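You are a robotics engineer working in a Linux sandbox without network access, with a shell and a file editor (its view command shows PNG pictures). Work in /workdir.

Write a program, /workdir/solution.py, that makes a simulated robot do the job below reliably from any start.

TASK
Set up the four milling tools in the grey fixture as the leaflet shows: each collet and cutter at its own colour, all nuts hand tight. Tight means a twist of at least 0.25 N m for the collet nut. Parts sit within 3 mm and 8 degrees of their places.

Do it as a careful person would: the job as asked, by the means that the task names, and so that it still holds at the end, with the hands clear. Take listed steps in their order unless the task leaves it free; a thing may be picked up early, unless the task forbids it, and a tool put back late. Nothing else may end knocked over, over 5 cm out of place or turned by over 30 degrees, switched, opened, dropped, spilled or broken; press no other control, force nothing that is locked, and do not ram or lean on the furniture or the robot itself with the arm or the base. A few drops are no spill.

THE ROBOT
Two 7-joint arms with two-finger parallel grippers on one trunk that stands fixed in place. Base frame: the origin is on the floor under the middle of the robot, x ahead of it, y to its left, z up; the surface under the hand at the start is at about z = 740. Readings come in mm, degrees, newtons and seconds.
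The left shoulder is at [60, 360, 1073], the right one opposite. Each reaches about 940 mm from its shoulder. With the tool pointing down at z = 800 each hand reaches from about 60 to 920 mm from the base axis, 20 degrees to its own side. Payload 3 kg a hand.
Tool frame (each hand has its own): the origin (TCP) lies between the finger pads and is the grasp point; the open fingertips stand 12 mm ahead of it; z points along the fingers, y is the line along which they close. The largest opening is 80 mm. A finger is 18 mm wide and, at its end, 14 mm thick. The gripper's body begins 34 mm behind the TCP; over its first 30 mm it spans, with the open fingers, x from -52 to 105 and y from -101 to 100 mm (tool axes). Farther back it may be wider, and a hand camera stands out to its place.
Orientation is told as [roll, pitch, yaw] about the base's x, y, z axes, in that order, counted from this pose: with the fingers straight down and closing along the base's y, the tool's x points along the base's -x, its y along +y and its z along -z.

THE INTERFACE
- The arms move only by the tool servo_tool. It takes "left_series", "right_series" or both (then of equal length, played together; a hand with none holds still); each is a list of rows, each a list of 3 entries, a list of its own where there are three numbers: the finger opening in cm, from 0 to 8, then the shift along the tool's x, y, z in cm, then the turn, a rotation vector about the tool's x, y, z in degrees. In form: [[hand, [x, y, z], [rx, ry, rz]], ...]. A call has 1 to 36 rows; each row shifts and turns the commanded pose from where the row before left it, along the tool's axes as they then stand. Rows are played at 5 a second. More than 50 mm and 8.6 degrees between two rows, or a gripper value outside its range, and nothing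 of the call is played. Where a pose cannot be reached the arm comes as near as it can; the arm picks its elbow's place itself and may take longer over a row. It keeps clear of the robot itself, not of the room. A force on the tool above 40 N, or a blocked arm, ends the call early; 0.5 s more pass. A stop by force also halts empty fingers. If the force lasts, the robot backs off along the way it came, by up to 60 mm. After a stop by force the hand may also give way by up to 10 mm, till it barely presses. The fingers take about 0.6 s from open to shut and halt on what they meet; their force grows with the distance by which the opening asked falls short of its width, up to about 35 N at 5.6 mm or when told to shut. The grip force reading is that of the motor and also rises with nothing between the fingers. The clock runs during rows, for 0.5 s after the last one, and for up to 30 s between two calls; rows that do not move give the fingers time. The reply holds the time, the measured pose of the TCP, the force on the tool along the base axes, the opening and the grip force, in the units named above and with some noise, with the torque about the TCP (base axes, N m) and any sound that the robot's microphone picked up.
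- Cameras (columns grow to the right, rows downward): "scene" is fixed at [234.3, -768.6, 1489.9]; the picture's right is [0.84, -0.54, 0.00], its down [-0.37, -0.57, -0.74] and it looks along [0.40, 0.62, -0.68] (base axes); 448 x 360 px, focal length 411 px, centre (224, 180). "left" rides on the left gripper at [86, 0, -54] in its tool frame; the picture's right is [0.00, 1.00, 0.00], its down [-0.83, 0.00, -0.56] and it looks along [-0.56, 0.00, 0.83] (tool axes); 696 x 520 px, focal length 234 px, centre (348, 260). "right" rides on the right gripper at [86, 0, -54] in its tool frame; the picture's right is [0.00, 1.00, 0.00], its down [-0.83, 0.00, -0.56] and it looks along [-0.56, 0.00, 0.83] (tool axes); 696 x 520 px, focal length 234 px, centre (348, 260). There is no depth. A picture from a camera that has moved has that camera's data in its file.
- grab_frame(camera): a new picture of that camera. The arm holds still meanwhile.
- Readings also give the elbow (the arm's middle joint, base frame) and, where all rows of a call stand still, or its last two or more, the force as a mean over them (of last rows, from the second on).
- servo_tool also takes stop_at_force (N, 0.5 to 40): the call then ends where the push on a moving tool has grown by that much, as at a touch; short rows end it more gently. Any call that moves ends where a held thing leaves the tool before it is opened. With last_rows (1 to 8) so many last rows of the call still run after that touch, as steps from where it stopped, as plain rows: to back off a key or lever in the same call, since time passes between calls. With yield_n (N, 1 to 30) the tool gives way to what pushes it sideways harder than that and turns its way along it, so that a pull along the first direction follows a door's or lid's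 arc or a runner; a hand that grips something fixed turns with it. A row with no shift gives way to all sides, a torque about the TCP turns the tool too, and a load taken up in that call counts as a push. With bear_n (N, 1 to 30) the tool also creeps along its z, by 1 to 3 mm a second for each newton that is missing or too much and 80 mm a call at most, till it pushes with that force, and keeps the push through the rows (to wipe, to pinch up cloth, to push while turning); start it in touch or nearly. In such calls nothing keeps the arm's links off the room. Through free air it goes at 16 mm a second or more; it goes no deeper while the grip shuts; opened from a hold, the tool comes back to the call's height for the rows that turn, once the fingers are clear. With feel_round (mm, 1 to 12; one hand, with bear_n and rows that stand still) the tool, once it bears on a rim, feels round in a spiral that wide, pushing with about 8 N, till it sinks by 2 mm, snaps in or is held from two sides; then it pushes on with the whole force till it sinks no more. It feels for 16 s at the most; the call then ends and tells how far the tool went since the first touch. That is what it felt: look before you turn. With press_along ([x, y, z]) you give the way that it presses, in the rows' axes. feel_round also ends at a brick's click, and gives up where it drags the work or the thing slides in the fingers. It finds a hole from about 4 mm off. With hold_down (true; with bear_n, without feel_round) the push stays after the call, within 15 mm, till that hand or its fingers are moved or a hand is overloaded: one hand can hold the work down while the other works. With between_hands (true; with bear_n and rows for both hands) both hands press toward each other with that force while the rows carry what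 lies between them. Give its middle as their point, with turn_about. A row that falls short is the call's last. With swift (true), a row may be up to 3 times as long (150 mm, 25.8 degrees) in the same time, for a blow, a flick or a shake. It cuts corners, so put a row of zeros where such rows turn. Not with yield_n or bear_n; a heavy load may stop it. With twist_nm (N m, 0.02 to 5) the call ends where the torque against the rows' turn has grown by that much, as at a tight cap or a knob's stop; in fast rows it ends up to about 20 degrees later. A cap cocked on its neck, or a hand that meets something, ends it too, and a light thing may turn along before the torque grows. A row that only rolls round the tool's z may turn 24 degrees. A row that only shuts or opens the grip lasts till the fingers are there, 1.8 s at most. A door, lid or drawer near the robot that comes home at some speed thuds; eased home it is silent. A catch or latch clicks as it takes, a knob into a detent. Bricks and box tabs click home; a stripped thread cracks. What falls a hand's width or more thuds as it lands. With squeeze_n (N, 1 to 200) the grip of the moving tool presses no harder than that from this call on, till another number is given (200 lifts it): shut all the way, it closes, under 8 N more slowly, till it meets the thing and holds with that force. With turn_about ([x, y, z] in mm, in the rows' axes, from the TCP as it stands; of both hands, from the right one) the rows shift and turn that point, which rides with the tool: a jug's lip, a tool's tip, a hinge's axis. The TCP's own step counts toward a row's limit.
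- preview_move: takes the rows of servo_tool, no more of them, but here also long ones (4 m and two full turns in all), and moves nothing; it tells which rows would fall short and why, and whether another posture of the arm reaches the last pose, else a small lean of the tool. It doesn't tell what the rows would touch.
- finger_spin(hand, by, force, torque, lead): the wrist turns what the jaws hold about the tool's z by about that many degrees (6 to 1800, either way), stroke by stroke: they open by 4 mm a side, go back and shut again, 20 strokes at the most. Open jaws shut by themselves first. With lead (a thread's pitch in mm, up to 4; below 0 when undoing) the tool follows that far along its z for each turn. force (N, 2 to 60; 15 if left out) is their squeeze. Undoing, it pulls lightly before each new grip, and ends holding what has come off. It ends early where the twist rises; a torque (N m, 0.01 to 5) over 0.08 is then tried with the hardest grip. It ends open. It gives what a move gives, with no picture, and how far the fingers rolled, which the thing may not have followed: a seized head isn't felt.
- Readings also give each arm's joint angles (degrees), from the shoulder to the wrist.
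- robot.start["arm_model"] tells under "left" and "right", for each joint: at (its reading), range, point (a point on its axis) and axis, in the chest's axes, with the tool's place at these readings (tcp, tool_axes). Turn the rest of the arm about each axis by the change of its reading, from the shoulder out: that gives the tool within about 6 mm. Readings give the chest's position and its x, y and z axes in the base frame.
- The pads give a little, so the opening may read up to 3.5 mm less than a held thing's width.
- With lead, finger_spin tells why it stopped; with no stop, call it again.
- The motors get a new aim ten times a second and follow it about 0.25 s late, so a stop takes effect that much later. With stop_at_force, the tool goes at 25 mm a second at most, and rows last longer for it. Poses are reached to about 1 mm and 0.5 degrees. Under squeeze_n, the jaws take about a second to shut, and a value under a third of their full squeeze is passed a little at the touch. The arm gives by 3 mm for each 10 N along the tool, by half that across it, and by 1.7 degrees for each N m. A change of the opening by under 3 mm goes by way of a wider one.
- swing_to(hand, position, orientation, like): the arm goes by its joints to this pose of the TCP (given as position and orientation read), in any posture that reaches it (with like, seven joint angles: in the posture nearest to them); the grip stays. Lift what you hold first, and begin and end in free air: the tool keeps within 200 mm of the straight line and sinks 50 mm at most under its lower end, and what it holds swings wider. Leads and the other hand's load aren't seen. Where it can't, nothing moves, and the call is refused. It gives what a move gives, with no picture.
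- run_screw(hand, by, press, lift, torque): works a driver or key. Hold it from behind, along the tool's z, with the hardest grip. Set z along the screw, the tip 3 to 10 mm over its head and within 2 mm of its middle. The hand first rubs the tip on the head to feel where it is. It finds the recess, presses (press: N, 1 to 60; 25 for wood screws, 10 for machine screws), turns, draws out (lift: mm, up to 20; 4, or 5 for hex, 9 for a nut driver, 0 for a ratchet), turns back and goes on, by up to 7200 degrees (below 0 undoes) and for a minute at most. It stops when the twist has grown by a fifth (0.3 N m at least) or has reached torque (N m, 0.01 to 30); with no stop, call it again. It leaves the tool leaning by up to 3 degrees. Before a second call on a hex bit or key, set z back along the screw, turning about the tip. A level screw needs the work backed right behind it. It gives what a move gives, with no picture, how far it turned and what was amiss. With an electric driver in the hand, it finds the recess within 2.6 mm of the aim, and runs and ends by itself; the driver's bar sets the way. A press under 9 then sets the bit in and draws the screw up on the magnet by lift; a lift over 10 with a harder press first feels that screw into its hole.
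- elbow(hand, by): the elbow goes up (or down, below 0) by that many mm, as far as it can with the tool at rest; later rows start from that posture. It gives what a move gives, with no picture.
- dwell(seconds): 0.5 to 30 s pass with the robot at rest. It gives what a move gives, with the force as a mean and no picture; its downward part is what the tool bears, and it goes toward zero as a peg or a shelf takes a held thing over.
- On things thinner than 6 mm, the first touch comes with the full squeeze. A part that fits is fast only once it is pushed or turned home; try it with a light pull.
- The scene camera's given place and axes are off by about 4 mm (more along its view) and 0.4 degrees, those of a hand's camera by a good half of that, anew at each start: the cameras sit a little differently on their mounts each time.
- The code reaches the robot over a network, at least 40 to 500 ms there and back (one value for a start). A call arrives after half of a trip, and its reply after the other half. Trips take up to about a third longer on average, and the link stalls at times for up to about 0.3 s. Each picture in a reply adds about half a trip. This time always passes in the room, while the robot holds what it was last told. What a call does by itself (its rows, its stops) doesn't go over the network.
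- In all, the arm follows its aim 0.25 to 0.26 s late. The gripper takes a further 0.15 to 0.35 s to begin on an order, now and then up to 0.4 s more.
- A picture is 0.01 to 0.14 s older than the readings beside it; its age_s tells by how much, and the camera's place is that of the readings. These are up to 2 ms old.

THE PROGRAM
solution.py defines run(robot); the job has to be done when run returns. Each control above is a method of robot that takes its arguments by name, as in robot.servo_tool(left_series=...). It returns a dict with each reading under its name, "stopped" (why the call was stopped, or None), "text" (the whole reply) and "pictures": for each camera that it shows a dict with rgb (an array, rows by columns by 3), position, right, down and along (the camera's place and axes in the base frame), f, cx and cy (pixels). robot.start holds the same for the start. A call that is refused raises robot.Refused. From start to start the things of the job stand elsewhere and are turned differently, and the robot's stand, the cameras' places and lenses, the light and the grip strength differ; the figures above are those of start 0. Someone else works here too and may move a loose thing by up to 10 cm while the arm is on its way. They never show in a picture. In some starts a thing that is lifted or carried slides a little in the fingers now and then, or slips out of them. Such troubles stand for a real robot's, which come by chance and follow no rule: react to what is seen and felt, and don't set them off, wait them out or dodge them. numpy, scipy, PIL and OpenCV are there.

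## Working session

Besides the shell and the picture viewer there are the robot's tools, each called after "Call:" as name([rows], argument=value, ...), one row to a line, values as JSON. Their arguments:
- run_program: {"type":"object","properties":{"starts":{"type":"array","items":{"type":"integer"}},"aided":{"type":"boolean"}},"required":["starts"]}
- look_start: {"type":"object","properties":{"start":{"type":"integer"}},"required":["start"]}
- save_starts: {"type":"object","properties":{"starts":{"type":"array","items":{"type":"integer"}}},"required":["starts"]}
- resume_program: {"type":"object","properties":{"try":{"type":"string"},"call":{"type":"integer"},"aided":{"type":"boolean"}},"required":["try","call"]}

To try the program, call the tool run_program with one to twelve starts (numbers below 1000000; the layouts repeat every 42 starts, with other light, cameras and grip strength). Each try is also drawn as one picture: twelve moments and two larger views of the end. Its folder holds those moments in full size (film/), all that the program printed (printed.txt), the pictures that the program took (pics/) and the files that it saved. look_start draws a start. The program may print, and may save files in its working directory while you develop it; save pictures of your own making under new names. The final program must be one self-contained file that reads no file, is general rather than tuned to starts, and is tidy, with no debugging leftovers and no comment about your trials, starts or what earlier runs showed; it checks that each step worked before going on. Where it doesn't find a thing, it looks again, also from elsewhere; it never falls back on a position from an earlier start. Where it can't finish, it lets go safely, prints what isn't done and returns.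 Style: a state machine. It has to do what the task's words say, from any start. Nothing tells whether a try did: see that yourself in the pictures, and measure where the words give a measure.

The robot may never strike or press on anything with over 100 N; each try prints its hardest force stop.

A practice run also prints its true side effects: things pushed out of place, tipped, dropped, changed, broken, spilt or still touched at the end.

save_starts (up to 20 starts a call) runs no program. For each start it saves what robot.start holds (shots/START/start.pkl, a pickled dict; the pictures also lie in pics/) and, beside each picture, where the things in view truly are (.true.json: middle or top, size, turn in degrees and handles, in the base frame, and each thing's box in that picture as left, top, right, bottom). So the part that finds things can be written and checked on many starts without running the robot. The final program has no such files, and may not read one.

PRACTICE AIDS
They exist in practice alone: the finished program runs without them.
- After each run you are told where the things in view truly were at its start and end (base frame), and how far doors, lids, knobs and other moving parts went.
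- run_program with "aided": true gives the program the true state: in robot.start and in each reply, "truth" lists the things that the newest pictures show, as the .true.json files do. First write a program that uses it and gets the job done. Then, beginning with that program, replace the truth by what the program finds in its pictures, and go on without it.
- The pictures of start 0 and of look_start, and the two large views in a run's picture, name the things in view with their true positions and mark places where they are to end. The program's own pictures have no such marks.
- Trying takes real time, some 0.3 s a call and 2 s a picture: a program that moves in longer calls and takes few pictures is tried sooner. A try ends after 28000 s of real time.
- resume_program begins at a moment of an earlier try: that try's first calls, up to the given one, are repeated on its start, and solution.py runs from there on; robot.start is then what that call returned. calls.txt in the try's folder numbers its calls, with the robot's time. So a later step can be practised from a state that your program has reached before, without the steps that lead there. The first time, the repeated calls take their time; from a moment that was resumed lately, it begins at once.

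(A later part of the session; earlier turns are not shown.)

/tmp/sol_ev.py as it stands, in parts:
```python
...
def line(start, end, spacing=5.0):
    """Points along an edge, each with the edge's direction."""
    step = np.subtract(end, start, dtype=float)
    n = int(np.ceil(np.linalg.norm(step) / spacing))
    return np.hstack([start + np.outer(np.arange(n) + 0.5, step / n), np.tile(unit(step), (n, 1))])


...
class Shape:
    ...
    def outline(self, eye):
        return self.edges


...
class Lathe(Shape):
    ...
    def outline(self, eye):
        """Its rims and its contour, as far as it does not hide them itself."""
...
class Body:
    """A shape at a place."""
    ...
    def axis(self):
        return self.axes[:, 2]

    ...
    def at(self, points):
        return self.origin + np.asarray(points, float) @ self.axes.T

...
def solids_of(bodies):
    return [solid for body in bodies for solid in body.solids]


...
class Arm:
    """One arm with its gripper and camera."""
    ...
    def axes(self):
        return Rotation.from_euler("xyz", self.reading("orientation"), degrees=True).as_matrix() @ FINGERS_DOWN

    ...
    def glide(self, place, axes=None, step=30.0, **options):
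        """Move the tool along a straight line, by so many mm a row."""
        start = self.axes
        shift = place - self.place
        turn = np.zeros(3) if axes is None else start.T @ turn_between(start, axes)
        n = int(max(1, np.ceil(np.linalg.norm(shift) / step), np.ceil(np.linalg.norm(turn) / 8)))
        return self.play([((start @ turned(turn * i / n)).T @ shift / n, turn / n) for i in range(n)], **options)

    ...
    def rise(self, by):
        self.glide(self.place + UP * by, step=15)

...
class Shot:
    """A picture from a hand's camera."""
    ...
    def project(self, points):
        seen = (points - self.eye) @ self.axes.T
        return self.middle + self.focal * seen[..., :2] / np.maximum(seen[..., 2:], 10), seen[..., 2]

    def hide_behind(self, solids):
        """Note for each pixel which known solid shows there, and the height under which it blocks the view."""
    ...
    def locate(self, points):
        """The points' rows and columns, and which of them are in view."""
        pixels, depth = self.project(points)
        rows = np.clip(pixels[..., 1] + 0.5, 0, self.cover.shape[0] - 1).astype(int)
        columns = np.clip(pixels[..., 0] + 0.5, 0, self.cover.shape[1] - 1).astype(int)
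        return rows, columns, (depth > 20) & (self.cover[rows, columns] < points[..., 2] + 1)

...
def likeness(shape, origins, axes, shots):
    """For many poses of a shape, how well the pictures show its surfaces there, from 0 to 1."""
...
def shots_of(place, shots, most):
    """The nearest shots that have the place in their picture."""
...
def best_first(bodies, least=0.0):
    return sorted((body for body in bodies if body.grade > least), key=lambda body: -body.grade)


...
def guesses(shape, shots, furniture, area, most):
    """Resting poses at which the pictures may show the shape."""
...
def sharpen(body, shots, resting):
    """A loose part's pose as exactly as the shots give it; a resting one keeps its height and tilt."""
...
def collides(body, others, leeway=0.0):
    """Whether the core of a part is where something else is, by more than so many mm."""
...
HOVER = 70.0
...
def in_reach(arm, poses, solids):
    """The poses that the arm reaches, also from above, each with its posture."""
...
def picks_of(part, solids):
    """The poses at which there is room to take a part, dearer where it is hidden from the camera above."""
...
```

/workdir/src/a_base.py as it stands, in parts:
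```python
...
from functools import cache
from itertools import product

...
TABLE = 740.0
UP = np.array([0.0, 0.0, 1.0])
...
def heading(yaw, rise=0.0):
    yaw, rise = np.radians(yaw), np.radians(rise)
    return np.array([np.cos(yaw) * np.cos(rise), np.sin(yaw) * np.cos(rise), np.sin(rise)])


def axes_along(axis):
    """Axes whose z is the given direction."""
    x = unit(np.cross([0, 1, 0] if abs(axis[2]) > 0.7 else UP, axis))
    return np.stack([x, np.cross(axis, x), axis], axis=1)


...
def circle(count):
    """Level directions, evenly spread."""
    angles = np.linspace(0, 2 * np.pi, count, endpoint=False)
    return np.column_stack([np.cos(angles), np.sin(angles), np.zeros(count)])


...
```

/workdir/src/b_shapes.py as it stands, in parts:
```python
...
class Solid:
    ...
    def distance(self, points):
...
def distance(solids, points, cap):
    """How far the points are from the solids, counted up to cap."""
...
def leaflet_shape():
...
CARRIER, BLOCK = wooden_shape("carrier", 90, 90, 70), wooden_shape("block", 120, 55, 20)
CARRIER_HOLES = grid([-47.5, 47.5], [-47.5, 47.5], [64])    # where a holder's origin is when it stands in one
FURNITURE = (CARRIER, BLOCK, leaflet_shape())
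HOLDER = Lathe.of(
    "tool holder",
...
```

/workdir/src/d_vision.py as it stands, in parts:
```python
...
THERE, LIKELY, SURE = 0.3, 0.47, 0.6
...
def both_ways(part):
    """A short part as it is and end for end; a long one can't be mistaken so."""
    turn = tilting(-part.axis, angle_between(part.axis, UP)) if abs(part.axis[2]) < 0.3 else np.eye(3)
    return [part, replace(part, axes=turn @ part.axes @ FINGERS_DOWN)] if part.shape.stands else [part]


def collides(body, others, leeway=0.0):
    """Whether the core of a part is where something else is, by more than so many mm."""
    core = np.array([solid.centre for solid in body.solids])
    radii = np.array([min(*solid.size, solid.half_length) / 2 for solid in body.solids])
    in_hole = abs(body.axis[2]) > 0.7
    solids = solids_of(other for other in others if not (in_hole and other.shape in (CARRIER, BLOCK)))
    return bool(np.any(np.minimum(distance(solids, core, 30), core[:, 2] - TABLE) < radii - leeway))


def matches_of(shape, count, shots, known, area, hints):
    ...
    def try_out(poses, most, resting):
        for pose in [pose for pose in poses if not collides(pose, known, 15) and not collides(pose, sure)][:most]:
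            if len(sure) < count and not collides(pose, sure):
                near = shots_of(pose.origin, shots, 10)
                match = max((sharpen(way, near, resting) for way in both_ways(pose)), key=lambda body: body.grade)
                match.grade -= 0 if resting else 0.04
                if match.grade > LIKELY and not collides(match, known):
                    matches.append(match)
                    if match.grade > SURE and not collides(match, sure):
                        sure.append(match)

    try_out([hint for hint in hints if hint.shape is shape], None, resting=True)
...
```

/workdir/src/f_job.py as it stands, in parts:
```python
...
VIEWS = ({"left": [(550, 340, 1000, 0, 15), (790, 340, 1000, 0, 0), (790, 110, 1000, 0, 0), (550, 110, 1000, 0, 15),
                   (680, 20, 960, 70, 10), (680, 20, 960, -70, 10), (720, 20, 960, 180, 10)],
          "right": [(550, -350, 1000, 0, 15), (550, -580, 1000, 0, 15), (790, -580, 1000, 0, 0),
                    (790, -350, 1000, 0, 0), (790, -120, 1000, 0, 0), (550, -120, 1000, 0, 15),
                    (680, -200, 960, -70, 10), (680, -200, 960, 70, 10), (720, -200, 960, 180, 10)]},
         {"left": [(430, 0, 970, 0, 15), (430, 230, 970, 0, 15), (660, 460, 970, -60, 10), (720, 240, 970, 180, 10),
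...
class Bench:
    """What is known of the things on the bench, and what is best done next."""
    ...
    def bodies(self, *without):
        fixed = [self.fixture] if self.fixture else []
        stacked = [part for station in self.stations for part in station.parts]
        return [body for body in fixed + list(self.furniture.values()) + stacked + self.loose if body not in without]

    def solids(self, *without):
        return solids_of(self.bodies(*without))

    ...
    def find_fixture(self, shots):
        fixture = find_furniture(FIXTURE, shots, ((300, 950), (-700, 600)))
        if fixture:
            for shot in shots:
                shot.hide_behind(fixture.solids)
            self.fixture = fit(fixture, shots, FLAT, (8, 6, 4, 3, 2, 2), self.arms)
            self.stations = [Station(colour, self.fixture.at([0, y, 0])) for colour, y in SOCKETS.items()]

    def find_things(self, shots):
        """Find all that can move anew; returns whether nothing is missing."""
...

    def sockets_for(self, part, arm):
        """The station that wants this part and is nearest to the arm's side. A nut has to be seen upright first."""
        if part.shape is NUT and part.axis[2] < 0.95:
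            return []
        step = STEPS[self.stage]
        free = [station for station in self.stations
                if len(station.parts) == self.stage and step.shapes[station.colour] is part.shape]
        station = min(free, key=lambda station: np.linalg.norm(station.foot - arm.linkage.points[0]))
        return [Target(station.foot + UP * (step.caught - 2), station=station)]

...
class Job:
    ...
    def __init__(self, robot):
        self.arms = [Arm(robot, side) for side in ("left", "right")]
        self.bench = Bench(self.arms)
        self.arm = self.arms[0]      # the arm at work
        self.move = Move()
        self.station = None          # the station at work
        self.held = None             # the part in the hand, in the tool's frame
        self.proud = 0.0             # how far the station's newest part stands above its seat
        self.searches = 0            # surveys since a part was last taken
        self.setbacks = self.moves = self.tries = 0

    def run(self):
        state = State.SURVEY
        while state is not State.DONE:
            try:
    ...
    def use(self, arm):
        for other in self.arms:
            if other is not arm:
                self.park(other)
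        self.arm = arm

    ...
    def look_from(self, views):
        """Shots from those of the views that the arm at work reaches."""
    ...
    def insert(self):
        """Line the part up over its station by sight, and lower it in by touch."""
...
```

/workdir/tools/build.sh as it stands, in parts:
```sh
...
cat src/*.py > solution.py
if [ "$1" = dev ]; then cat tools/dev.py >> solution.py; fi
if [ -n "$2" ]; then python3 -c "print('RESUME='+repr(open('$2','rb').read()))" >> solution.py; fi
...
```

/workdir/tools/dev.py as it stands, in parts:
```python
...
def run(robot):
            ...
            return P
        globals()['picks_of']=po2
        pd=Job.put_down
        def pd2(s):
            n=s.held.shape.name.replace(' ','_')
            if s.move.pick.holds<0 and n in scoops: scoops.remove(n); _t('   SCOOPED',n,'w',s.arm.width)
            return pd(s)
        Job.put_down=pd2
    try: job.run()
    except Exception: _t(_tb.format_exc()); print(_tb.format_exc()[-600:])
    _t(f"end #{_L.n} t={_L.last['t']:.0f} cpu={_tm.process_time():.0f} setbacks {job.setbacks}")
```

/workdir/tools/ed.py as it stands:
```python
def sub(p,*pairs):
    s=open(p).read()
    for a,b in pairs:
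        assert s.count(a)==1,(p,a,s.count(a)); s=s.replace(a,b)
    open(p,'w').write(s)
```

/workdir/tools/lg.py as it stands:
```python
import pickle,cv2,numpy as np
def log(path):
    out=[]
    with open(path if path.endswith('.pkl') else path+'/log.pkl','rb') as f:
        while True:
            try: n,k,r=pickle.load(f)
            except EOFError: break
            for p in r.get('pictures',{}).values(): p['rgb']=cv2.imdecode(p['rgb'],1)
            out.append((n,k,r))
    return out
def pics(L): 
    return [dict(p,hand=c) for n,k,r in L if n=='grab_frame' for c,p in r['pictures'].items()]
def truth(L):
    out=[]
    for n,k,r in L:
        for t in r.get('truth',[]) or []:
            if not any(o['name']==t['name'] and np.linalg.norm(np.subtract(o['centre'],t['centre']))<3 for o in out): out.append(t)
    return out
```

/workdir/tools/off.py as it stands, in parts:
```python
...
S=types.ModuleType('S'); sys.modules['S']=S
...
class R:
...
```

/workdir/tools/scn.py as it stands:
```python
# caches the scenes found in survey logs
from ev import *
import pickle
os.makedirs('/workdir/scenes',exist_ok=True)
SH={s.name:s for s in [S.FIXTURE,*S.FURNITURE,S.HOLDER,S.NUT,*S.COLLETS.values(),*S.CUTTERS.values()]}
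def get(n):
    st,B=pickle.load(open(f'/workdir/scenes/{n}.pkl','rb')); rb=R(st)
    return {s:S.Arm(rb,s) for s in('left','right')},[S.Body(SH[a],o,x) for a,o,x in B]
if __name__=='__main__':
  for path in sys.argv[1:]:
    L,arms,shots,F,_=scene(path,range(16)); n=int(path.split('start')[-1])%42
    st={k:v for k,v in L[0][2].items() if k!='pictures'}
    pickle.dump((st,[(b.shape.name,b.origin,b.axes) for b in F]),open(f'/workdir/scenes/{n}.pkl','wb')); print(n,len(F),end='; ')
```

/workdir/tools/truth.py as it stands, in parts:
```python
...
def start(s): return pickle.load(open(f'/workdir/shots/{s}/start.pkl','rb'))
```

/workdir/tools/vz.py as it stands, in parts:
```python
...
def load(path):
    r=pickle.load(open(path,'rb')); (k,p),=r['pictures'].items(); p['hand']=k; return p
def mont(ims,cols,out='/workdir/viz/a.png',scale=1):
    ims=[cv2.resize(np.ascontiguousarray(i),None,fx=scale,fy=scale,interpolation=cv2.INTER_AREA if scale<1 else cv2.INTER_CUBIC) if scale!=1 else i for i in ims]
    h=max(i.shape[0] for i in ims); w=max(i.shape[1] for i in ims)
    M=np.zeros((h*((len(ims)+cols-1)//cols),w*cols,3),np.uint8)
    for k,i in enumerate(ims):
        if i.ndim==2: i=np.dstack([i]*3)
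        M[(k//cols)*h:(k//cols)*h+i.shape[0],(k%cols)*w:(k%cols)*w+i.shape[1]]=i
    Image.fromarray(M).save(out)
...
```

```bash
cd /workdir && cat runs/031_start665563/pics/006_left.json; echo; cat > tools/pic.py <<'E'
# replays the pictures of a run that has no log
from off import *
import json,pickle
from PIL import Image
from scipy.spatial.transform import Rotation
CAMAX=np.array([[0,1,0],[-0.829,0,-0.559],[-0.559,0,0.829]])
def arms_for(n):
    st=pickle.load(open(f'/workdir/shots/{n%42}/start.pkl','rb')); rb=R(st); return {s:S.Arm(rb,s) for s in('left','right')},st
def shots_from(run,arms,lo,hi,width=80):
    out=[]
    for f in sorted(glob.glob(run+'/pics/*.json'),key=lambda f:int(f.split('/')[-1].split('_')[0])):
        k,side=f.split('/')[-1][:-5].split('_')[:2]
        if not lo<=int(k)<=hi or side not in arms: continue
        p=json.load(open(f)); p['rgb']=np.array(Image.open(f[:-5]+'.png').convert('RGB'))
        A=np.array([p['right'],p['down'],p['along']]); ax=Rotation.from_matrix(A.T@CAMAX).as_matrix(); pl=np.array(p['position'])-ax@S.CAMERA
        a=arms[side]; keep=a.reply; a.reply=dict(keep); a.reply[side+'_position']=pl; a.reply[side+'_gripper_width']=width
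        a.reply[side+'_orientation']=Rotation.from_matrix(ax@S.FINGERS_DOWN).as_euler('xyz',degrees=True)
        s=S.Shot(a,p); s.rgb=p['rgb']; s.call=int(k); a.reply=keep; out.append(s)
    return out
def show(B):
    for b in B.bodies(): print(f'  {b.shape.name:14s}',b.origin.round(1),b.axis.round(2),f'{b.grade:.2f}')
if __name__=='__main__':
    run=sys.argv[1]; n=int(run.split('start')[-1]); arms,st=arms_for(n); B=S.Bench(list(arms.values()))
    shots=shots_from(run,arms,1,int(sys.argv[2])); print(len(shots),B.find_things(shots)); show(B)
    pickle.dump((st,[(b.shape.name,b.origin,b.axes) for b in B.bodies()]),open(f'/tmp/b{n}.pkl','wb'))
E
cd tools; (python3 pic.py ../runs/031_start665563 66 > /tmp/a.txt 2>&1 &) ; python3 pic.py ../runs/031_start943317 63; sleep 15; cat /tmp/a.txt
```

```text
{"position": [481.1, 340.2, 1075.1], "right": [0.0024, 1.0, 0.0026], "down": [0.9441, -0.0032, 0.3295], "along": [0.3295, 0.0017, -0.9441], "f": 233.7, "cx": 348.0, "cy": 260.0, "age_s": 0.04}
16 False
  fixture        [ 679.6 -269.6  740. ] [-0. -0.  1.] 0.58
  carrier        [700.3  70.1 740. ] [-0.  0.  1.] 0.65
  block          [ 681.5 -595.2  740. ] [-0.  0.  1.] 0.67
  leaflet        [ 961.4 -325.2  740. ] [-0. -0.  1.] 0.59
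  tool holder    [ 593.6 -249.2  762.6] [-0.87 -0.5  -0.  ] 0.67
  tool holder    [ 408.6 -126.   762.4] [-0.12 -0.99 -0.  ] 0.65
  tool holder    [840.8  33.6 763.8] [ 0.02  1.   -0.  ] 0.58
  collet nut     [ 795.3 -353.   752.4] [-0.  0.  1.] 0.70
  collet nut     [ 885.5 -199.6  752.6] [0. 0. 1.] 0.69
  collet nut     [ 773.2 -281.9  752.4] [-0.  0.  1.] 0.67
  collet nut     [ 747.5 -198.   752.4] [-0.  0.  1.] 0.66
  red collet     [ 736.1 -432.3  757. ] [-0. -0.  1.] 0.61
  green collet   [ 783.9 -486.7  757.1] [-0.  0.  1.] 0.60
  yellow collet  [ 432.1 -391.4  757. ] [-0. -0.  1.] 0.59
  blue collet    [ 836.9 -439.5  757.1] [-0.  0.  1.] 0.57
  red cutter     [ 652.  -626.2  781. ] [ 0. -0.  1.] 0.65
  yellow cutter  [ 772.  -623.1  781. ] [-0.  0.  1.] 0.65
  blue cutter    [ 712.1 -625.   781. ] [0. 0. 1.] 0.60
  green cutter   [ 591.8 -627.9  781. ] [-0. -0.  1.] 0.59
16 False
  fixture        [ 630.7 -170.7  740. ] [ 0. -0.  1.] 0.59
  carrier        [650.  169.3 740. ] [-0. -0.  1.] 0.69
  block          [ 696.5 -529.7  740. ] [-0.  0.  1.] 0.66
  leaflet        [ 904.5 -226.2  740. ] [ 0. -0.  1.] 0.57
  tool holder    [382.6 -44.7 763. ] [ 0.27  0.96 -0.  ] 0.66
  tool holder    [ 434.  -198.6  762.9] [ 0.32  0.95 -0.01] 0.65
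  tool holder    [876.8 223.2 763. ] [ 1.    0.04 -0.  ] 0.65
  collet nut     [ 843.  -327.8  752.5] [-0.  0.  1.] 0.69
  collet nut     [788.2   5.3 752.5] [-0.  0.  1.] 0.69
  collet nut     [ 738.  -194.9  752.4] [-0.  0.  1.] 0.66
  collet nut     [ 728.2 -114.   752.4] [-0.  0.  1.] 0.66
  blue collet    [ 577.3 -384.9  757. ] [-0. -0.  1.] 0.63
  green collet   [ 695.3 -299.7  757. ] [-0.  0.  1.] 0.58
  red collet     [ 704.5 -406.4  757.1] [-0.  0.  1.] 0.58
  yellow collet  [ 437.1 -426.5  757. ] [0. 0. 1.] 0.58
  red cutter     [ 657.8 -547.8  781.1] [-0. -0.  1.] 0.64
  yellow cutter  [ 770.6 -589.   781.1] [ 0. -0.  1.] 0.64
  green cutter   [ 601.7 -527.3  781. ] [ 0. -0.  1.] 0.59
  blue cutter    [ 714.3 -568.6  781.1] [-0. -0.  1.] 0.59
```

```bash
cd /workdir/tools && cat > /tmp/d1.py <<'E'
import sys; sys.path.insert(0,'/workdir/tools')
from pic import *
from scn import SH
ims=[]
for n,hi,pos,yaw in ((665563,66,[509,175,763],0),(943317,63,[714,204,763],179)):
    arms,st=arms_for(n); B=S.Bench(list(arms.values())); shots=shots_from(f'../runs/031_start{n}',arms,1,hi); B.find_fixture(shots)
    _,Bs=pickle.load(open(f'/tmp/b{n}.pkl','rb')); Bs=[S.Body(SH[a],o,x) for a,o,x in Bs]; known=Bs[:4]
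    for s in shots: s.hide_behind(S.solids_of(known))
    b=S.Body(S.HOLDER,np.array(pos,float),S.axes_along(S.heading(yaw)))
    near=S.shots_of(b.origin,shots,10)
    m=S.sharpen(b,near,True); print(n,'from truth',m.origin,m.axis,m.grade,'collides',S.collides(m,known),'like',S.likeness(S.HOLDER,m.origin[None],m.axes[None],near))
    G=S.best_first(S.guesses(S.HOLDER,shots,known,S.BENCH+B.fixture.origin[:2,None],20),0.3)
    for i,g in enumerate(G):
        if np.linalg.norm(g.origin-pos)<60: print('  guess',i,g.origin,g.axis,round(g.grade,2),S.collides(g,known,15), S.sharpen(g,near,True).grade)
    for s in near[:6]:
        u=s.project(b.origin)[0].astype(int); im=s.rgb.copy()
        e=b.shape.outline((s.eye-m.origin)@m.axes); P=m.at(e[:,:3]); P=P[s.locate(P)[2]]
        x0=np.clip(u[0]-75,0,696-150); y0=np.clip(u[1]-75,0,520-150); c=cv2.resize(im[y0:y0+150,x0:x0+150],None,fx=3,fy=3,interpolation=cv2.INTER_CUBIC)
        for p in s.project(P)[0]: cv2.circle(c,tuple(((p-[x0,y0])*3+1).astype(int)),1,(255,0,255),-1)
        ims.append(c)
mont(ims,4,scale=0.8)
E
python3 /tmp/d1.py
```

```text
665563 from truth [508.74 174.45 762.74] [ 1.   -0.01  0.01] 0.673881063933577 collides True like [0.68]
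  guess 10 [542.94 157.34 763.  ] [-0.91  0.41  0.  ] 0.56 True 0.49345013406600796
  guess 11 [514.34 185.25 763.  ] [0.98 0.21 0.  ] 0.55 False 0.6751065219102055
  guess 13 [532.62 160.03 761.  ] [-0.94  0.2   0.28] 0.54 False 0.4185590485072574
  guess 18 [538.48 193.04 761.  ] [-0.88 -0.39  0.28] 0.5 False 0.40832567049796525
  guess 37 [537.73 173.29 798.  ] [ 0.  0. -1.] 0.4 False 0.2931054423008006
  guess 43 [541.73 149.29 798.  ] [ 0.  0. -1.] 0.38 False 0.30341362443623243
943317 from truth [716.35 203.58 761.89] [-1.    0.02 -0.  ] 0.5993347504097551 collides False like [0.69]
  guess 12 [705.99 171.38 763.  ] [-0.67  0.74  0.  ] 0.62 True 0.39048236858858343
  guess 15 [712.73 173.69 761.  ] [-0.78  0.57  0.28] 0.61 False 0.4158558586850587
  guess 37 [715.34 214.34 763.  ] [-0.98  0.21  0.  ] 0.48 False 0.6005977784267015
  guess 43 [690.62 184.37 798.  ] [ 0.  0. -1.] 0.46 False 0.2874037439523688
  guess 54 [720.45 217.04 761.  ] [-0.96  0.    0.28] 0.42 False 0.4521808330722181
  guess 55 [686.62 202.37 798.  ] [ 0.  0. -1.] 0.41 False 0.2916653094486347
```

View /workdir/viz/a.png

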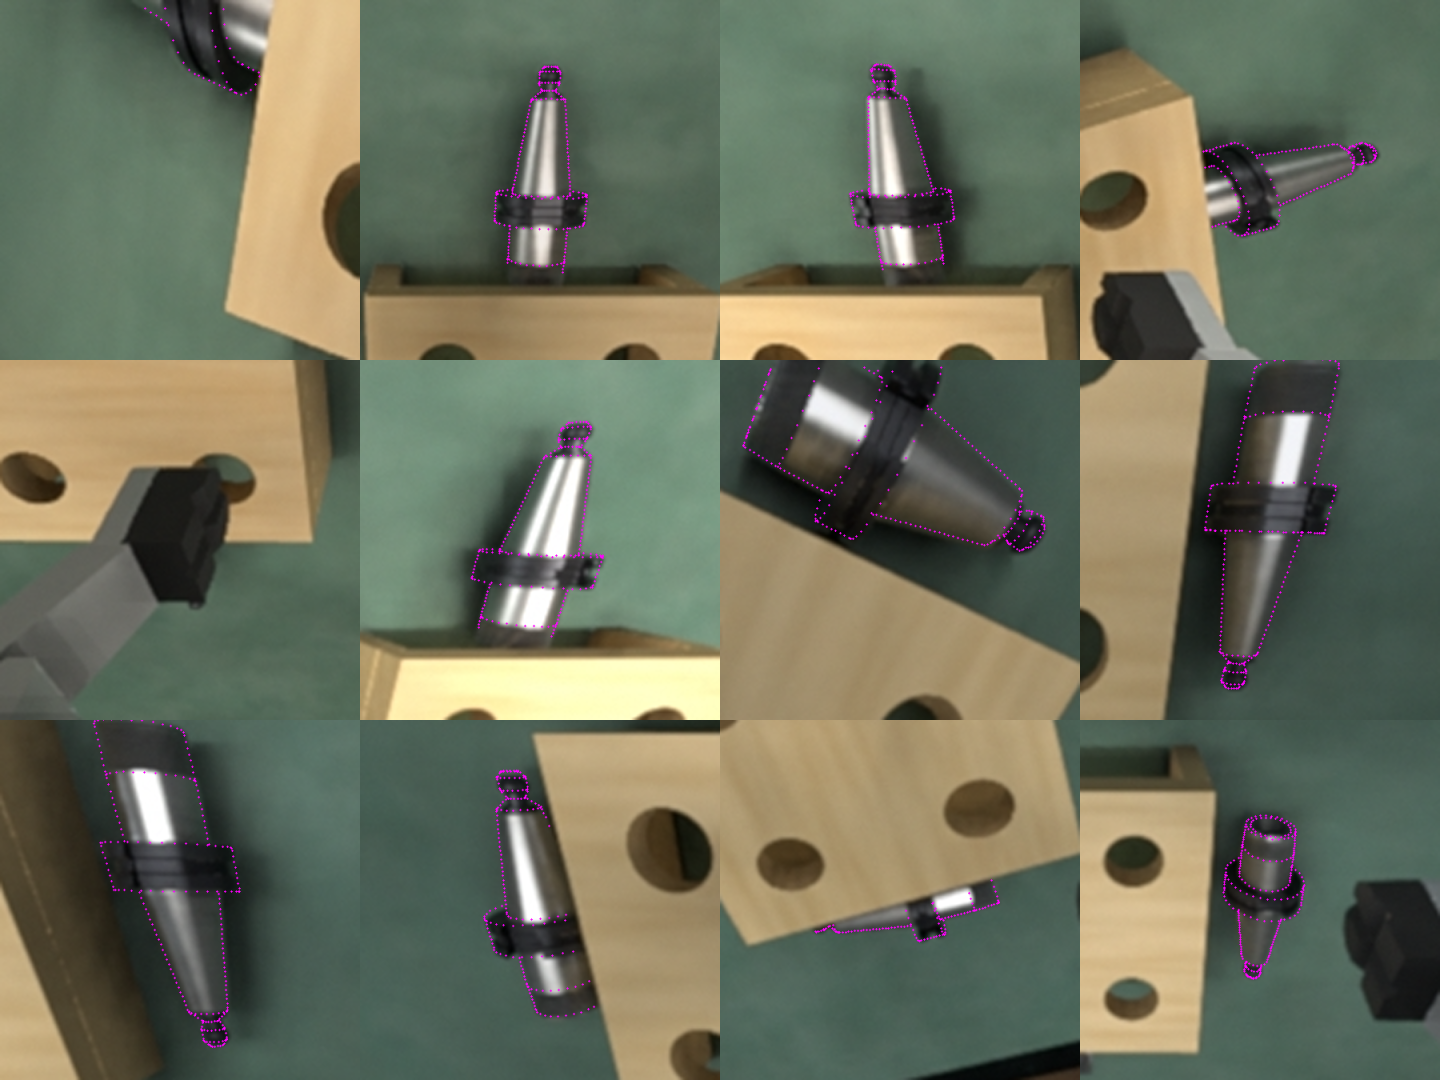

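```bash
cd /workdir/tools && cat > /tmp/d2.py <<'E'
import sys; sys.path.insert(0,'/workdir/tools')
from pic import *
from scn import SH
ims=[]
for n,hi in ((665563,111),(943317,108)):
    arms,st=arms_for(n); B=S.Bench(list(arms.values())); shots=shots_from(f'../runs/031_start{n}',arms,1,hi); B.find_fixture(shots)
    _,Bs=pickle.load(open(f'/tmp/b{n}.pkl','rb')); Bs=[S.Body(SH[a],o,x) for a,o,x in Bs]; c=Bs[1]; print(c.axes.round(3))
    c=S.Body(c.shape,c.origin,np.eye(3))
    front=sorted([s for s in shots if s.eye[0]<c.origin[0]-150 and abs(s.eye[1]-c.origin[1])<200],key=lambda s:s.eye[0])[:2]
    back=sorted([s for s in shots if s.eye[0]>c.origin[0]+100 and abs(s.eye[1]-c.origin[1])<200],key=lambda s:-s.eye[0])[:1]
    for s,x in [(s,-90) for s in front]+[(s,90) for s in back]:
        ys=np.arange(-110,110,0.35); zs=np.arange(85,-15,-0.35); P=np.stack([np.full((len(zs),len(ys)),x),*np.meshgrid(ys,zs)],-1)
        im=cv2.remap(s.rgb,s.project(c.at(P))[0].astype(np.float32),None,cv2.INTER_CUBIC)
        for z in range(0,71,10): r=int((85-z)/.35); cv2.line(im,(0,r),(25,r),(255,0,255),1); cv2.putText(im,str(z),(26,r+4),0,.4,(255,255,0),1)
        for y in (-90,-80,-70,70,80,90): k=int((y+110)/.35); cv2.line(im,(k,250),(k,280),(255,0,255),1)
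        ims.append(im)
mont(ims,2)
n=943317; arms,st=arms_for(n); B=S.Bench(list(arms.values())); _,Bs=pickle.load(open(f'/tmp/b{n}.pkl','rb')); Bs=[S.Body(SH[a],o,x) for a,o,x in Bs]
B.fixture=Bs[0]; B.furniture={b.shape:b for b in Bs[1:4]}; B.loose=Bs[4:]; h=Bs[6]
for label,sol in (('all',B.solids(h)),('no leaflet',B.solids(h,Bs[3])),('no carrier',B.solids(h,Bs[1])),('nothing',[])):
    P=S.picks_of(h,sol); print(label,len(P),P.least,[ (a.side,len(r:=S.in_reach(a,P,sol)),r.least, len(S.in_reach(a,P,[]))) for a in B.arms])
print([a.linkage.points[0] for a in B.arms])
E
python3 /tmp/d2.py
```

```text
[[-0. -1. -0.]
 [ 1. -0. -0.]
 [ 0. -0.  1.]]
[[-0.  1. -0.]
 [-1. -0.  0.]
 [ 0.  0.  1.]]
all 32 4.140885567476347 [('left', 0, np.float64(inf), 0), ('right', 0, np.float64(inf), 0)]
no leaflet 32 4.140885567476347 [('left', 0, np.float64(inf), 0), ('right', 0, np.float64(inf), 0)]
no carrier 387 0.7346114613540978 [('left', 63, np.float64(2.328908516417728), 63), ('right', 8, np.float64(5.09671979876072), 8)]
nothing 387 0.7346114613540978 [('left', 63, np.float64(2.328908516417728), 63), ('right', 8, np.float64(5.09671979876072), 8)]
[array([  60. ,  360.1, 1073. ]), array([  60. , -359.9, 1073. ])]
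```

View /workdir/viz/a.png

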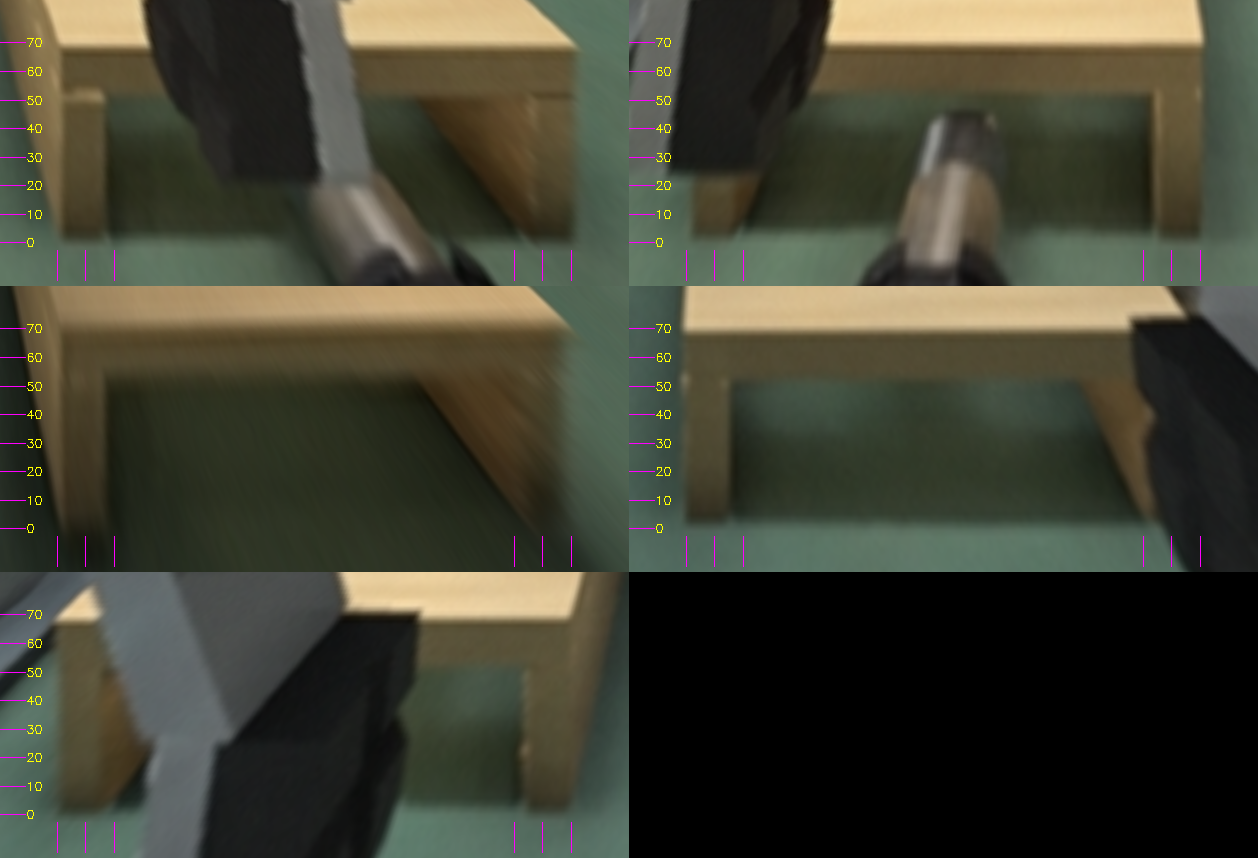

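```bash
cd /workdir/tools && python3 pic.py ../runs/031_start943317 108 | head -9; cat > /tmp/d3.py <<'E'
import sys; sys.path.insert(0,'/workdir/tools')
from pic import *
from scn import SH
n=943317; arms,st=arms_for(n); _,Bs=pickle.load(open(f'/tmp/b{n}.pkl','rb')); Bs=[S.Body(SH[a],o,x) for a,o,x in Bs]
shots=[s for s in shots_from(f'../runs/031_start{n}',arms,115,284) if s.call in (115,163,201,269)]; ims=[]
for s in shots:
    im=s.rgb.copy(); print(s.call,s.tool[0],s.tool[1][:,2],s.tool[1][:,1])
    for m in Bs[4:8]:
        P=m.at(m.shape.outline((s.eye-m.origin)@m.axes)[:,:3])
        for p in s.project(P)[0]: cv2.circle(im,tuple(p.astype(int).tolist()),0,(255,0,255),-1)
    ims.append(im[:450])
mont(ims,2,scale=0.9)
E
python3 /tmp/d3.py; sed -n 160,186p ../runs/031_start943317/calls.txt | tr '\n' ';'
```

```text
26 True
  fixture        [ 679.6 -269.5  740. ] [-0. -0.  1.] 0.57
  carrier        [700.   70.2 740. ] [-0. -0.  1.] 0.65
  block          [ 681.2 -594.9  740. ] [-0.  0.  1.] 0.71
  leaflet        [ 961.4 -325.4  740. ] [-0. -0.  1.] 0.63
  tool holder    [ 593.6 -249.2  762.3] [-0.87 -0.5  -0.  ] 0.67
  tool holder    [ 408.6 -125.9  762.5] [-0.12 -0.99 -0.  ] 0.60
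  tool holder    [716.1 203.6 762. ] [-1.    0.02 -0.  ] 0.60
  tool holder    [840.6  34.  763.4] [ 0.02  1.   -0.  ] 0.56
115 [ 401.83 -167.78  832.85] [ 0.08  0.64 -0.77] [ 0.99 -0.12  0.  ]
163 [ 579.49 -256.96  841.5 ] [ 0.62  0.21 -0.76] [ 0.49 -0.85  0.17]
201 [701.7  207.53 863.43] [-0.   -0.18 -0.98] [ 1.   -0.02  0.  ]
269 [640.51 292.85 831.99] [ 0.5   0.06 -0.87] [ 0.11 -0.99 -0.  ]
160 324.9 s servo_tool;161 326.6 s servo_tool;162 332.0 s servo_tool;163 333.2 s servo_tool;164 334.7 s servo_tool;165 335.6 s servo_tool;166 336.8 s servo_tool;167 342.2 s servo_tool;168 343.5 s servo_tool;169 347.6 s swing_to;170 348.4 s servo_tool;171 348.4 s grab_frame;172 349.5 s servo_tool;173 350.5 s servo_tool;174 353.4 s servo_tool;175 354.6 s servo_tool;176 355.6 s servo_tool;177 357.1 s servo_tool;178 358.7 s servo_tool;179 361.5 s swing_to;180 362.3 s servo_tool;181 362.3 s grab_frame;182 364.5 s swing_to;183 365.2 s servo_tool;184 365.3 s grab_frame;185 366.7 s swing_to;186 367.4 s servo_tool;
```

View /workdir/viz/a.png

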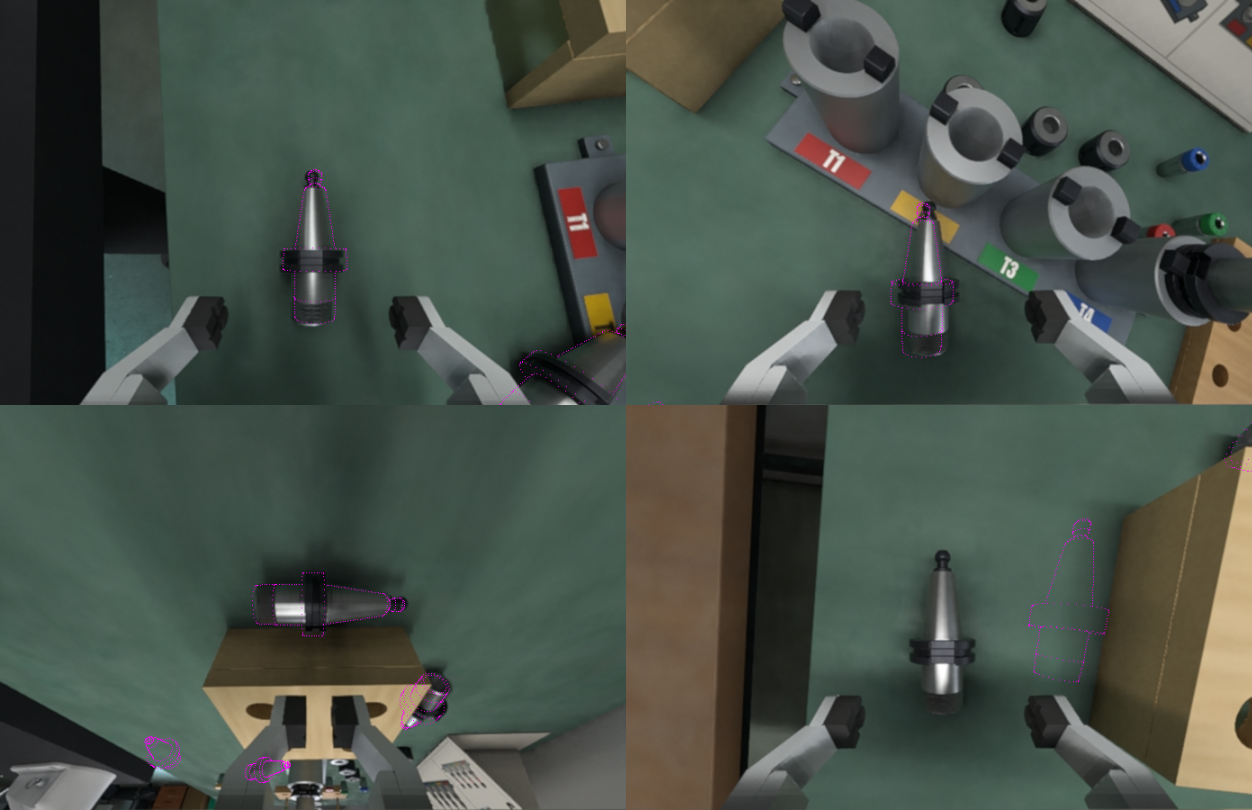

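```bash
cd /workdir && cp solution.py tools/final_v1.py && cat > solution.py <<'E'
def show(r):
    print(r['t'] if 't' in r else '', r.get('left_position'), r.get('left_gripper_width'), r.get('left_contact_force'), r.get('stopped'),
          [(t['centre'],t['yaw'],t['tilt']) for t in r.get('truth',[]) if t['name']=='tool holder' and t['centre'][1]>150])
def run(robot):
    show(robot.start)
    show(robot.grab_frame(camera='left'))
    show(robot.servo_tool(left_series=[[0,[0,0,0],[0,0,0]]]))
    show(robot.grab_frame(camera='left'))
    show(robot.dwell(seconds=2))
    show(robot.grab_frame(camera='left'))
E
```

```text
(no output)
```

Call:
resume_program(try="031_start943317", call=174, aided=true)

```text
start 943317: the program ran to its end; ended at 357 s after 5 calls; force stops 0; side effects: none; picture: runs/032_start943317/film.png
truly, at the start (base frame, mm): tool holder middle [409.0, -127.0, 763.0], turned -97.0 degrees; red collet middle [736.0, -433.0, 757.0], turned 125.0 degrees; ball nose cutter middle [652.0, -627.0, 779.0], turned -178.0 degrees; tool holder middle [594.0, -250.0, 763.0], turned -150.0 degrees; yellow collet middle [432.0, -392.0, 757.0], turned 77.0 degrees; taper cutter middle [772.0, -624.0, 781.0], turned -178.0 degrees; tool holder middle [714.0, 204.0, 763.0], turned 179.0 degrees; green collet middle [784.0, -487.0, 757.0], turned -134.0 degrees; end cutter middle [592.0, -629.0, 781.0], turned -178.0 degrees; tool holder middle [841.0, 34.0, 763.0], turned 89.0 degrees; blue collet middle [837.0, -440.0, 757.0], turned 122.0 degrees; roughing cutter middle [712.0, -625.0, 780.0], turned -178.0 degrees; collet nut middle [748.0, -199.0, 752.0], turned -54.0 degrees; collet nut middle [886.0, -200.0, 752.0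], turned -137.0 degrees; collet nut middle [796.0, -354.0, 752.0], turned 31.0 degrees; collet nut middle [774.0, -283.0, 752.0], turned 87.0 degrees
truly, at the end (base frame, mm): tool holder middle [680.0, -405.0, 814.0], turned -91.0 degrees; red collet middle [736.0, -433.0, 757.0], turned 125.0 degrees; ball nose cutter middle [652.0, -627.0, 779.0], turned -178.0 degrees; tool holder middle [680.0, -135.0, 814.0], turned -91.0 degrees; yellow collet middle [432.0, -392.0, 757.0], turned 77.0 degrees; taper cutter middle [772.0, -624.0, 781.0], turned -178.0 degrees; tool holder middle [680.0, 298.0, 763.0], turned -172.0 degrees; green collet middle [784.0, -487.0, 757.0], turned -134.0 degrees; end cutter middle [592.0, -629.0, 781.0], turned -178.0 degrees; tool holder middle [841.0, 34.0, 763.0], turned 89.0 degrees; blue collet middle [837.0, -440.0, 757.0], turned 122.0 degrees; roughing cutter middle [712.0, -625.0, 780.0], turned -178.0 degrees; collet nut middle [748.0, -199.0, 752.0], turned -54.0 degrees; collet nut middle [886.0, -200.0, 752.0], turned -137.0 degrees; collet nut middle [796.0, -354.0, 752.0], turned 31.0 degrees; collet nut middle [774.0, -283.0, 752.0], turned 87.0 degrees
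353.4 [703.4, 207.5, 791.0] 32.1 [-0.5, -0.1, -0.4] None [([680.0, 298.0, 763.0], -172.0, 90)]
 None None None None [([680.0, 298.0, 763.0], -172.0, 90)]
354.7 [703.4, 207.4, 791.0] 0.0 [0.6, -0.4, -0.1] None [([680.0, 298.0, 763.0], -172.0, 90)]
 None None None None [([680.0, 298.0, 763.0], -172.0, 90)]
357.3 [703.4, 207.4, 791.1] 0.0 [-0.5, 0.0, -1.2] None [([680.0, 298.0, 763.0], -172.0, 90)]
 None None None None [([680.0, 298.0, 763.0], -172.0, 90)]
```

```bash
cd /workdir && python3 - <<'E'
import sys; sys.path.insert(0,'tools')
from ed import sub
sub('src/a_base.py',("from itertools import product","from itertools import islice, product"))
sub('src/b_shapes.py',
 ("FURNITURE = (CARRIER, BLOCK, leaflet_shape())\n",
  "CARRIER_ROOF = 52.0                                         # under this height it is open at two sides\nFURNITURE = (CARRIER, BLOCK, leaflet_shape())\n"))
sub('src/d_vision.py',
 ('''    in_hole = abs(body.axis[2]) > 0.7
    solids = solids_of(other for other in others if not (in_hole and other.shape in (CARRIER, BLOCK)))
''','''    hollow = (CARRIER, BLOCK) if abs(body.axis[2]) > 0.7 else (CARRIER,) if lies_low(body) else ()
    solids = solids_of(other for other in others if other.shape not in hollow)
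'''),
 ('''def collides(body, others, leeway=0.0):
    """Whether the core of a part is where something else is, by more than so many mm."""
''','''def lies_low(part):
    """Whether a part could reach in under the carrier."""
    return part.at(part.shape.hull)[:, 2].max() < TABLE + CARRIER_ROOF


def collides(body, others, leeway=0.0):
    """Whether the core of a part is where something else is, by more than so many mm, and not in a hollow of it."""
'''),
 ('''        for pose in [pose for pose in poses if not collides(pose, known, 15) and not collides(pose, sure)][:most]:
            if len(sure) < count and not collides(pose, sure):
                near = shots_of(pose.origin, shots, 10)
                match = max((sharpen(way, near, resting) for way in both_ways(pose)), key=lambda body: body.grade)
                match.grade -= 0 if resting else 0.04
                if match.grade > LIKELY and not collides(match, known):
                    matches.append(match)
                    if match.grade > SURE and not collides(match, sure):
                        sure.append(match)
''','''        open_poses = (pose for pose in poses
                      if len(sure) < count and not collides(pose, known, 15) and not collides(pose, sure))
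        for pose in islice(open_poses, most):
            near = shots_of(pose.origin, shots, 10)
            match = max((sharpen(way, near, resting) for way in both_ways(pose)), key=lambda body: body.grade)
            match.grade -= 0 if resting else 0.04
            if match.grade > LIKELY and not collides(match, known):
                matches.append(match)
                if match.grade > SURE and not collides(match, sure):
                    sure.append(match)
'''))
sub('src/f_job.py',
 ('''    def sockets_for(self, part, arm):
''','''    def way_out(self, part):
        """The least level shift that brings a part out from under the carrier."""
        if CARRIER not in self.furniture or not lies_low(part):
            return np.zeros(3)
        shifts = np.multiply.outer(np.arange(0, 80, 4), circle(16)).reshape(-1, 3)
        gaps = distance(self.furniture[CARRIER].solids, part.at(part.shape.hull) + shifts[:, None], 6)
        return shifts[(gaps.min(axis=1) > 4).argmax()]

    def sockets_for(self, part, arm):
'''),
 ('''        self.searches = 0
        arm.rise(HOVER)
''','''        self.searches = 0
        way_out = self.bench.way_out(part)
        if way_out.any():
            arm.glide(arm.place + way_out + UP * 3, step=3, stop_at_force=10)
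        arm.rise(HOVER)
'''))
sub('tools/dev.py',
 ("    try: job.run()\n","""    if globals().get('SURVEY_ONLY'):
        for arm in job.arms: job.use(arm); job.look_from(VIEWS[0][arm.side])
        return
    try: job.run()
"""))
E
tools/build.sh dev; echo "SURVEY_ONLY=True" >> solution.py; python3 -c "import ast;ast.parse(open('solution.py').read())"; cat tools/mv.py; sed -n 16,40p tools/ev.py
```

```text
# coverage of the planner for parts that someone has moved
from scn import *
from dataclasses import replace
def cases(seed,count):
    rng=np.random.default_rng(seed)
    while count:
        n=int(rng.choice([1,2,4,12,13,15,18,24,32,35,38,41])); arms,F=get(n); A=list(arms.values())
        p=F[4+rng.integers(len(F)-4)]; stage=[i for i,s in enumerate(S.STEPS) if p.shape in s.shapes.values()][0]
        if stage==2 or p.origin[2]>765 or (stage==1 and p.origin[2]>760): continue
        q=replace(p,origin=p.origin+S.heading(rng.uniform(0,360))*rng.uniform(40,100))
        others=[b for b in F if b is not p]
        if S.distance(S.solids_of(others),q.at(q.shape.hull),20).min()<8: continue
        B=S.Bench(A); B.fixture=F[0]; B.furniture={b.shape:b for b in F[1:4]}
        B.stations=[S.Station(c,F[0].at([0,y,0])) for c,y in S.SOCKETS.items()]
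        free=[s for s in B.stations if S.STEPS[stage].shapes[s.colour] is p.shape]; free=free[rng.integers(len(free))]
        for st in B.stations:
            k=stage+(st is not free); st.parts=[st.seated(s) for s in S.STEPS[:k]]; st.done=k
        later={s for step in S.STEPS[stage+1:] for s in step.shapes.values()}
        B.loose=[q]+[b for b in F[4:] if b.shape in later]; B.stranded=lambda:[]
        count-=1
        yield n,B,q
if __name__=='__main__':
    k=0
    for n,B,q in cases(int(sys.argv[1]),int(sys.argv[2])):
        c=B.pick_cost(q,B.bodies(q)); k+=1
        if c>12:
            d=min(np.linalg.norm(q.origin-a.linkage.points[0]) for a in B.arms)
            gaps={b.shape.name:int(S.distance(b.solids,q.at(q.shape.hull),99).min()) for b in B.bodies(q)}
            free=B.pick_cost(q,[q][:0])
            print(k,n,q.shape.name,q.origin.round(),f'cost {c:.0f} alone {free:.0f} reach {d:.0f}',{a:b for a,b in gaps.items() if b<70},'other:',bool(B.next_move(B.arms[0])) if c==np.inf else '',flush=True)
  for path in sys.argv[1:]:
    t0=time.time(); L,arms,shots,F,rej=scene(path); T=truth(L[:shots[-1].call+1])
    print(path.split('/')[-1],'%.0fs'%(time.time()-t0),*[f'{b.grade:.2f}' for b in F[:4]],end='')
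    o=[]
    for t in T:
        n=tname(t)
        if n in('leaflet','plywood carrier','collet block'): continue
        c=[b for b in F if b.shape.name==n]
        b=min(c,key=lambda b:np.linalg.norm(b.origin-tcentre(t))) if c else None
        if b is None or np.linalg.norm(b.origin-tcentre(t))>8: o.append(f'**MISS {n} {t["centre"]} {t["tilt"]}**'); continue
        e=np.linalg.norm(b.origin-tcentre(t)); a=abs(S.angle_between(b.axis,S.UP)-t['tilt'])
        o.append(f'{e:.1f}'+(f'/{a:.0f}' if a>1.5 else '')+f':{b.grade*100:.0f}')
    fp=[(round(b.grade,2),b.shape.name,b.origin.round().tolist()) for b in rej if not any(np.linalg.norm(b.origin-tcentre(t))<15 and tname(t)==b.shape.name for t in T) and not S.collides(b,F[:4])]
    print('    ',*o,'| FP',*sorted(fp,reverse=True)[:2])
```

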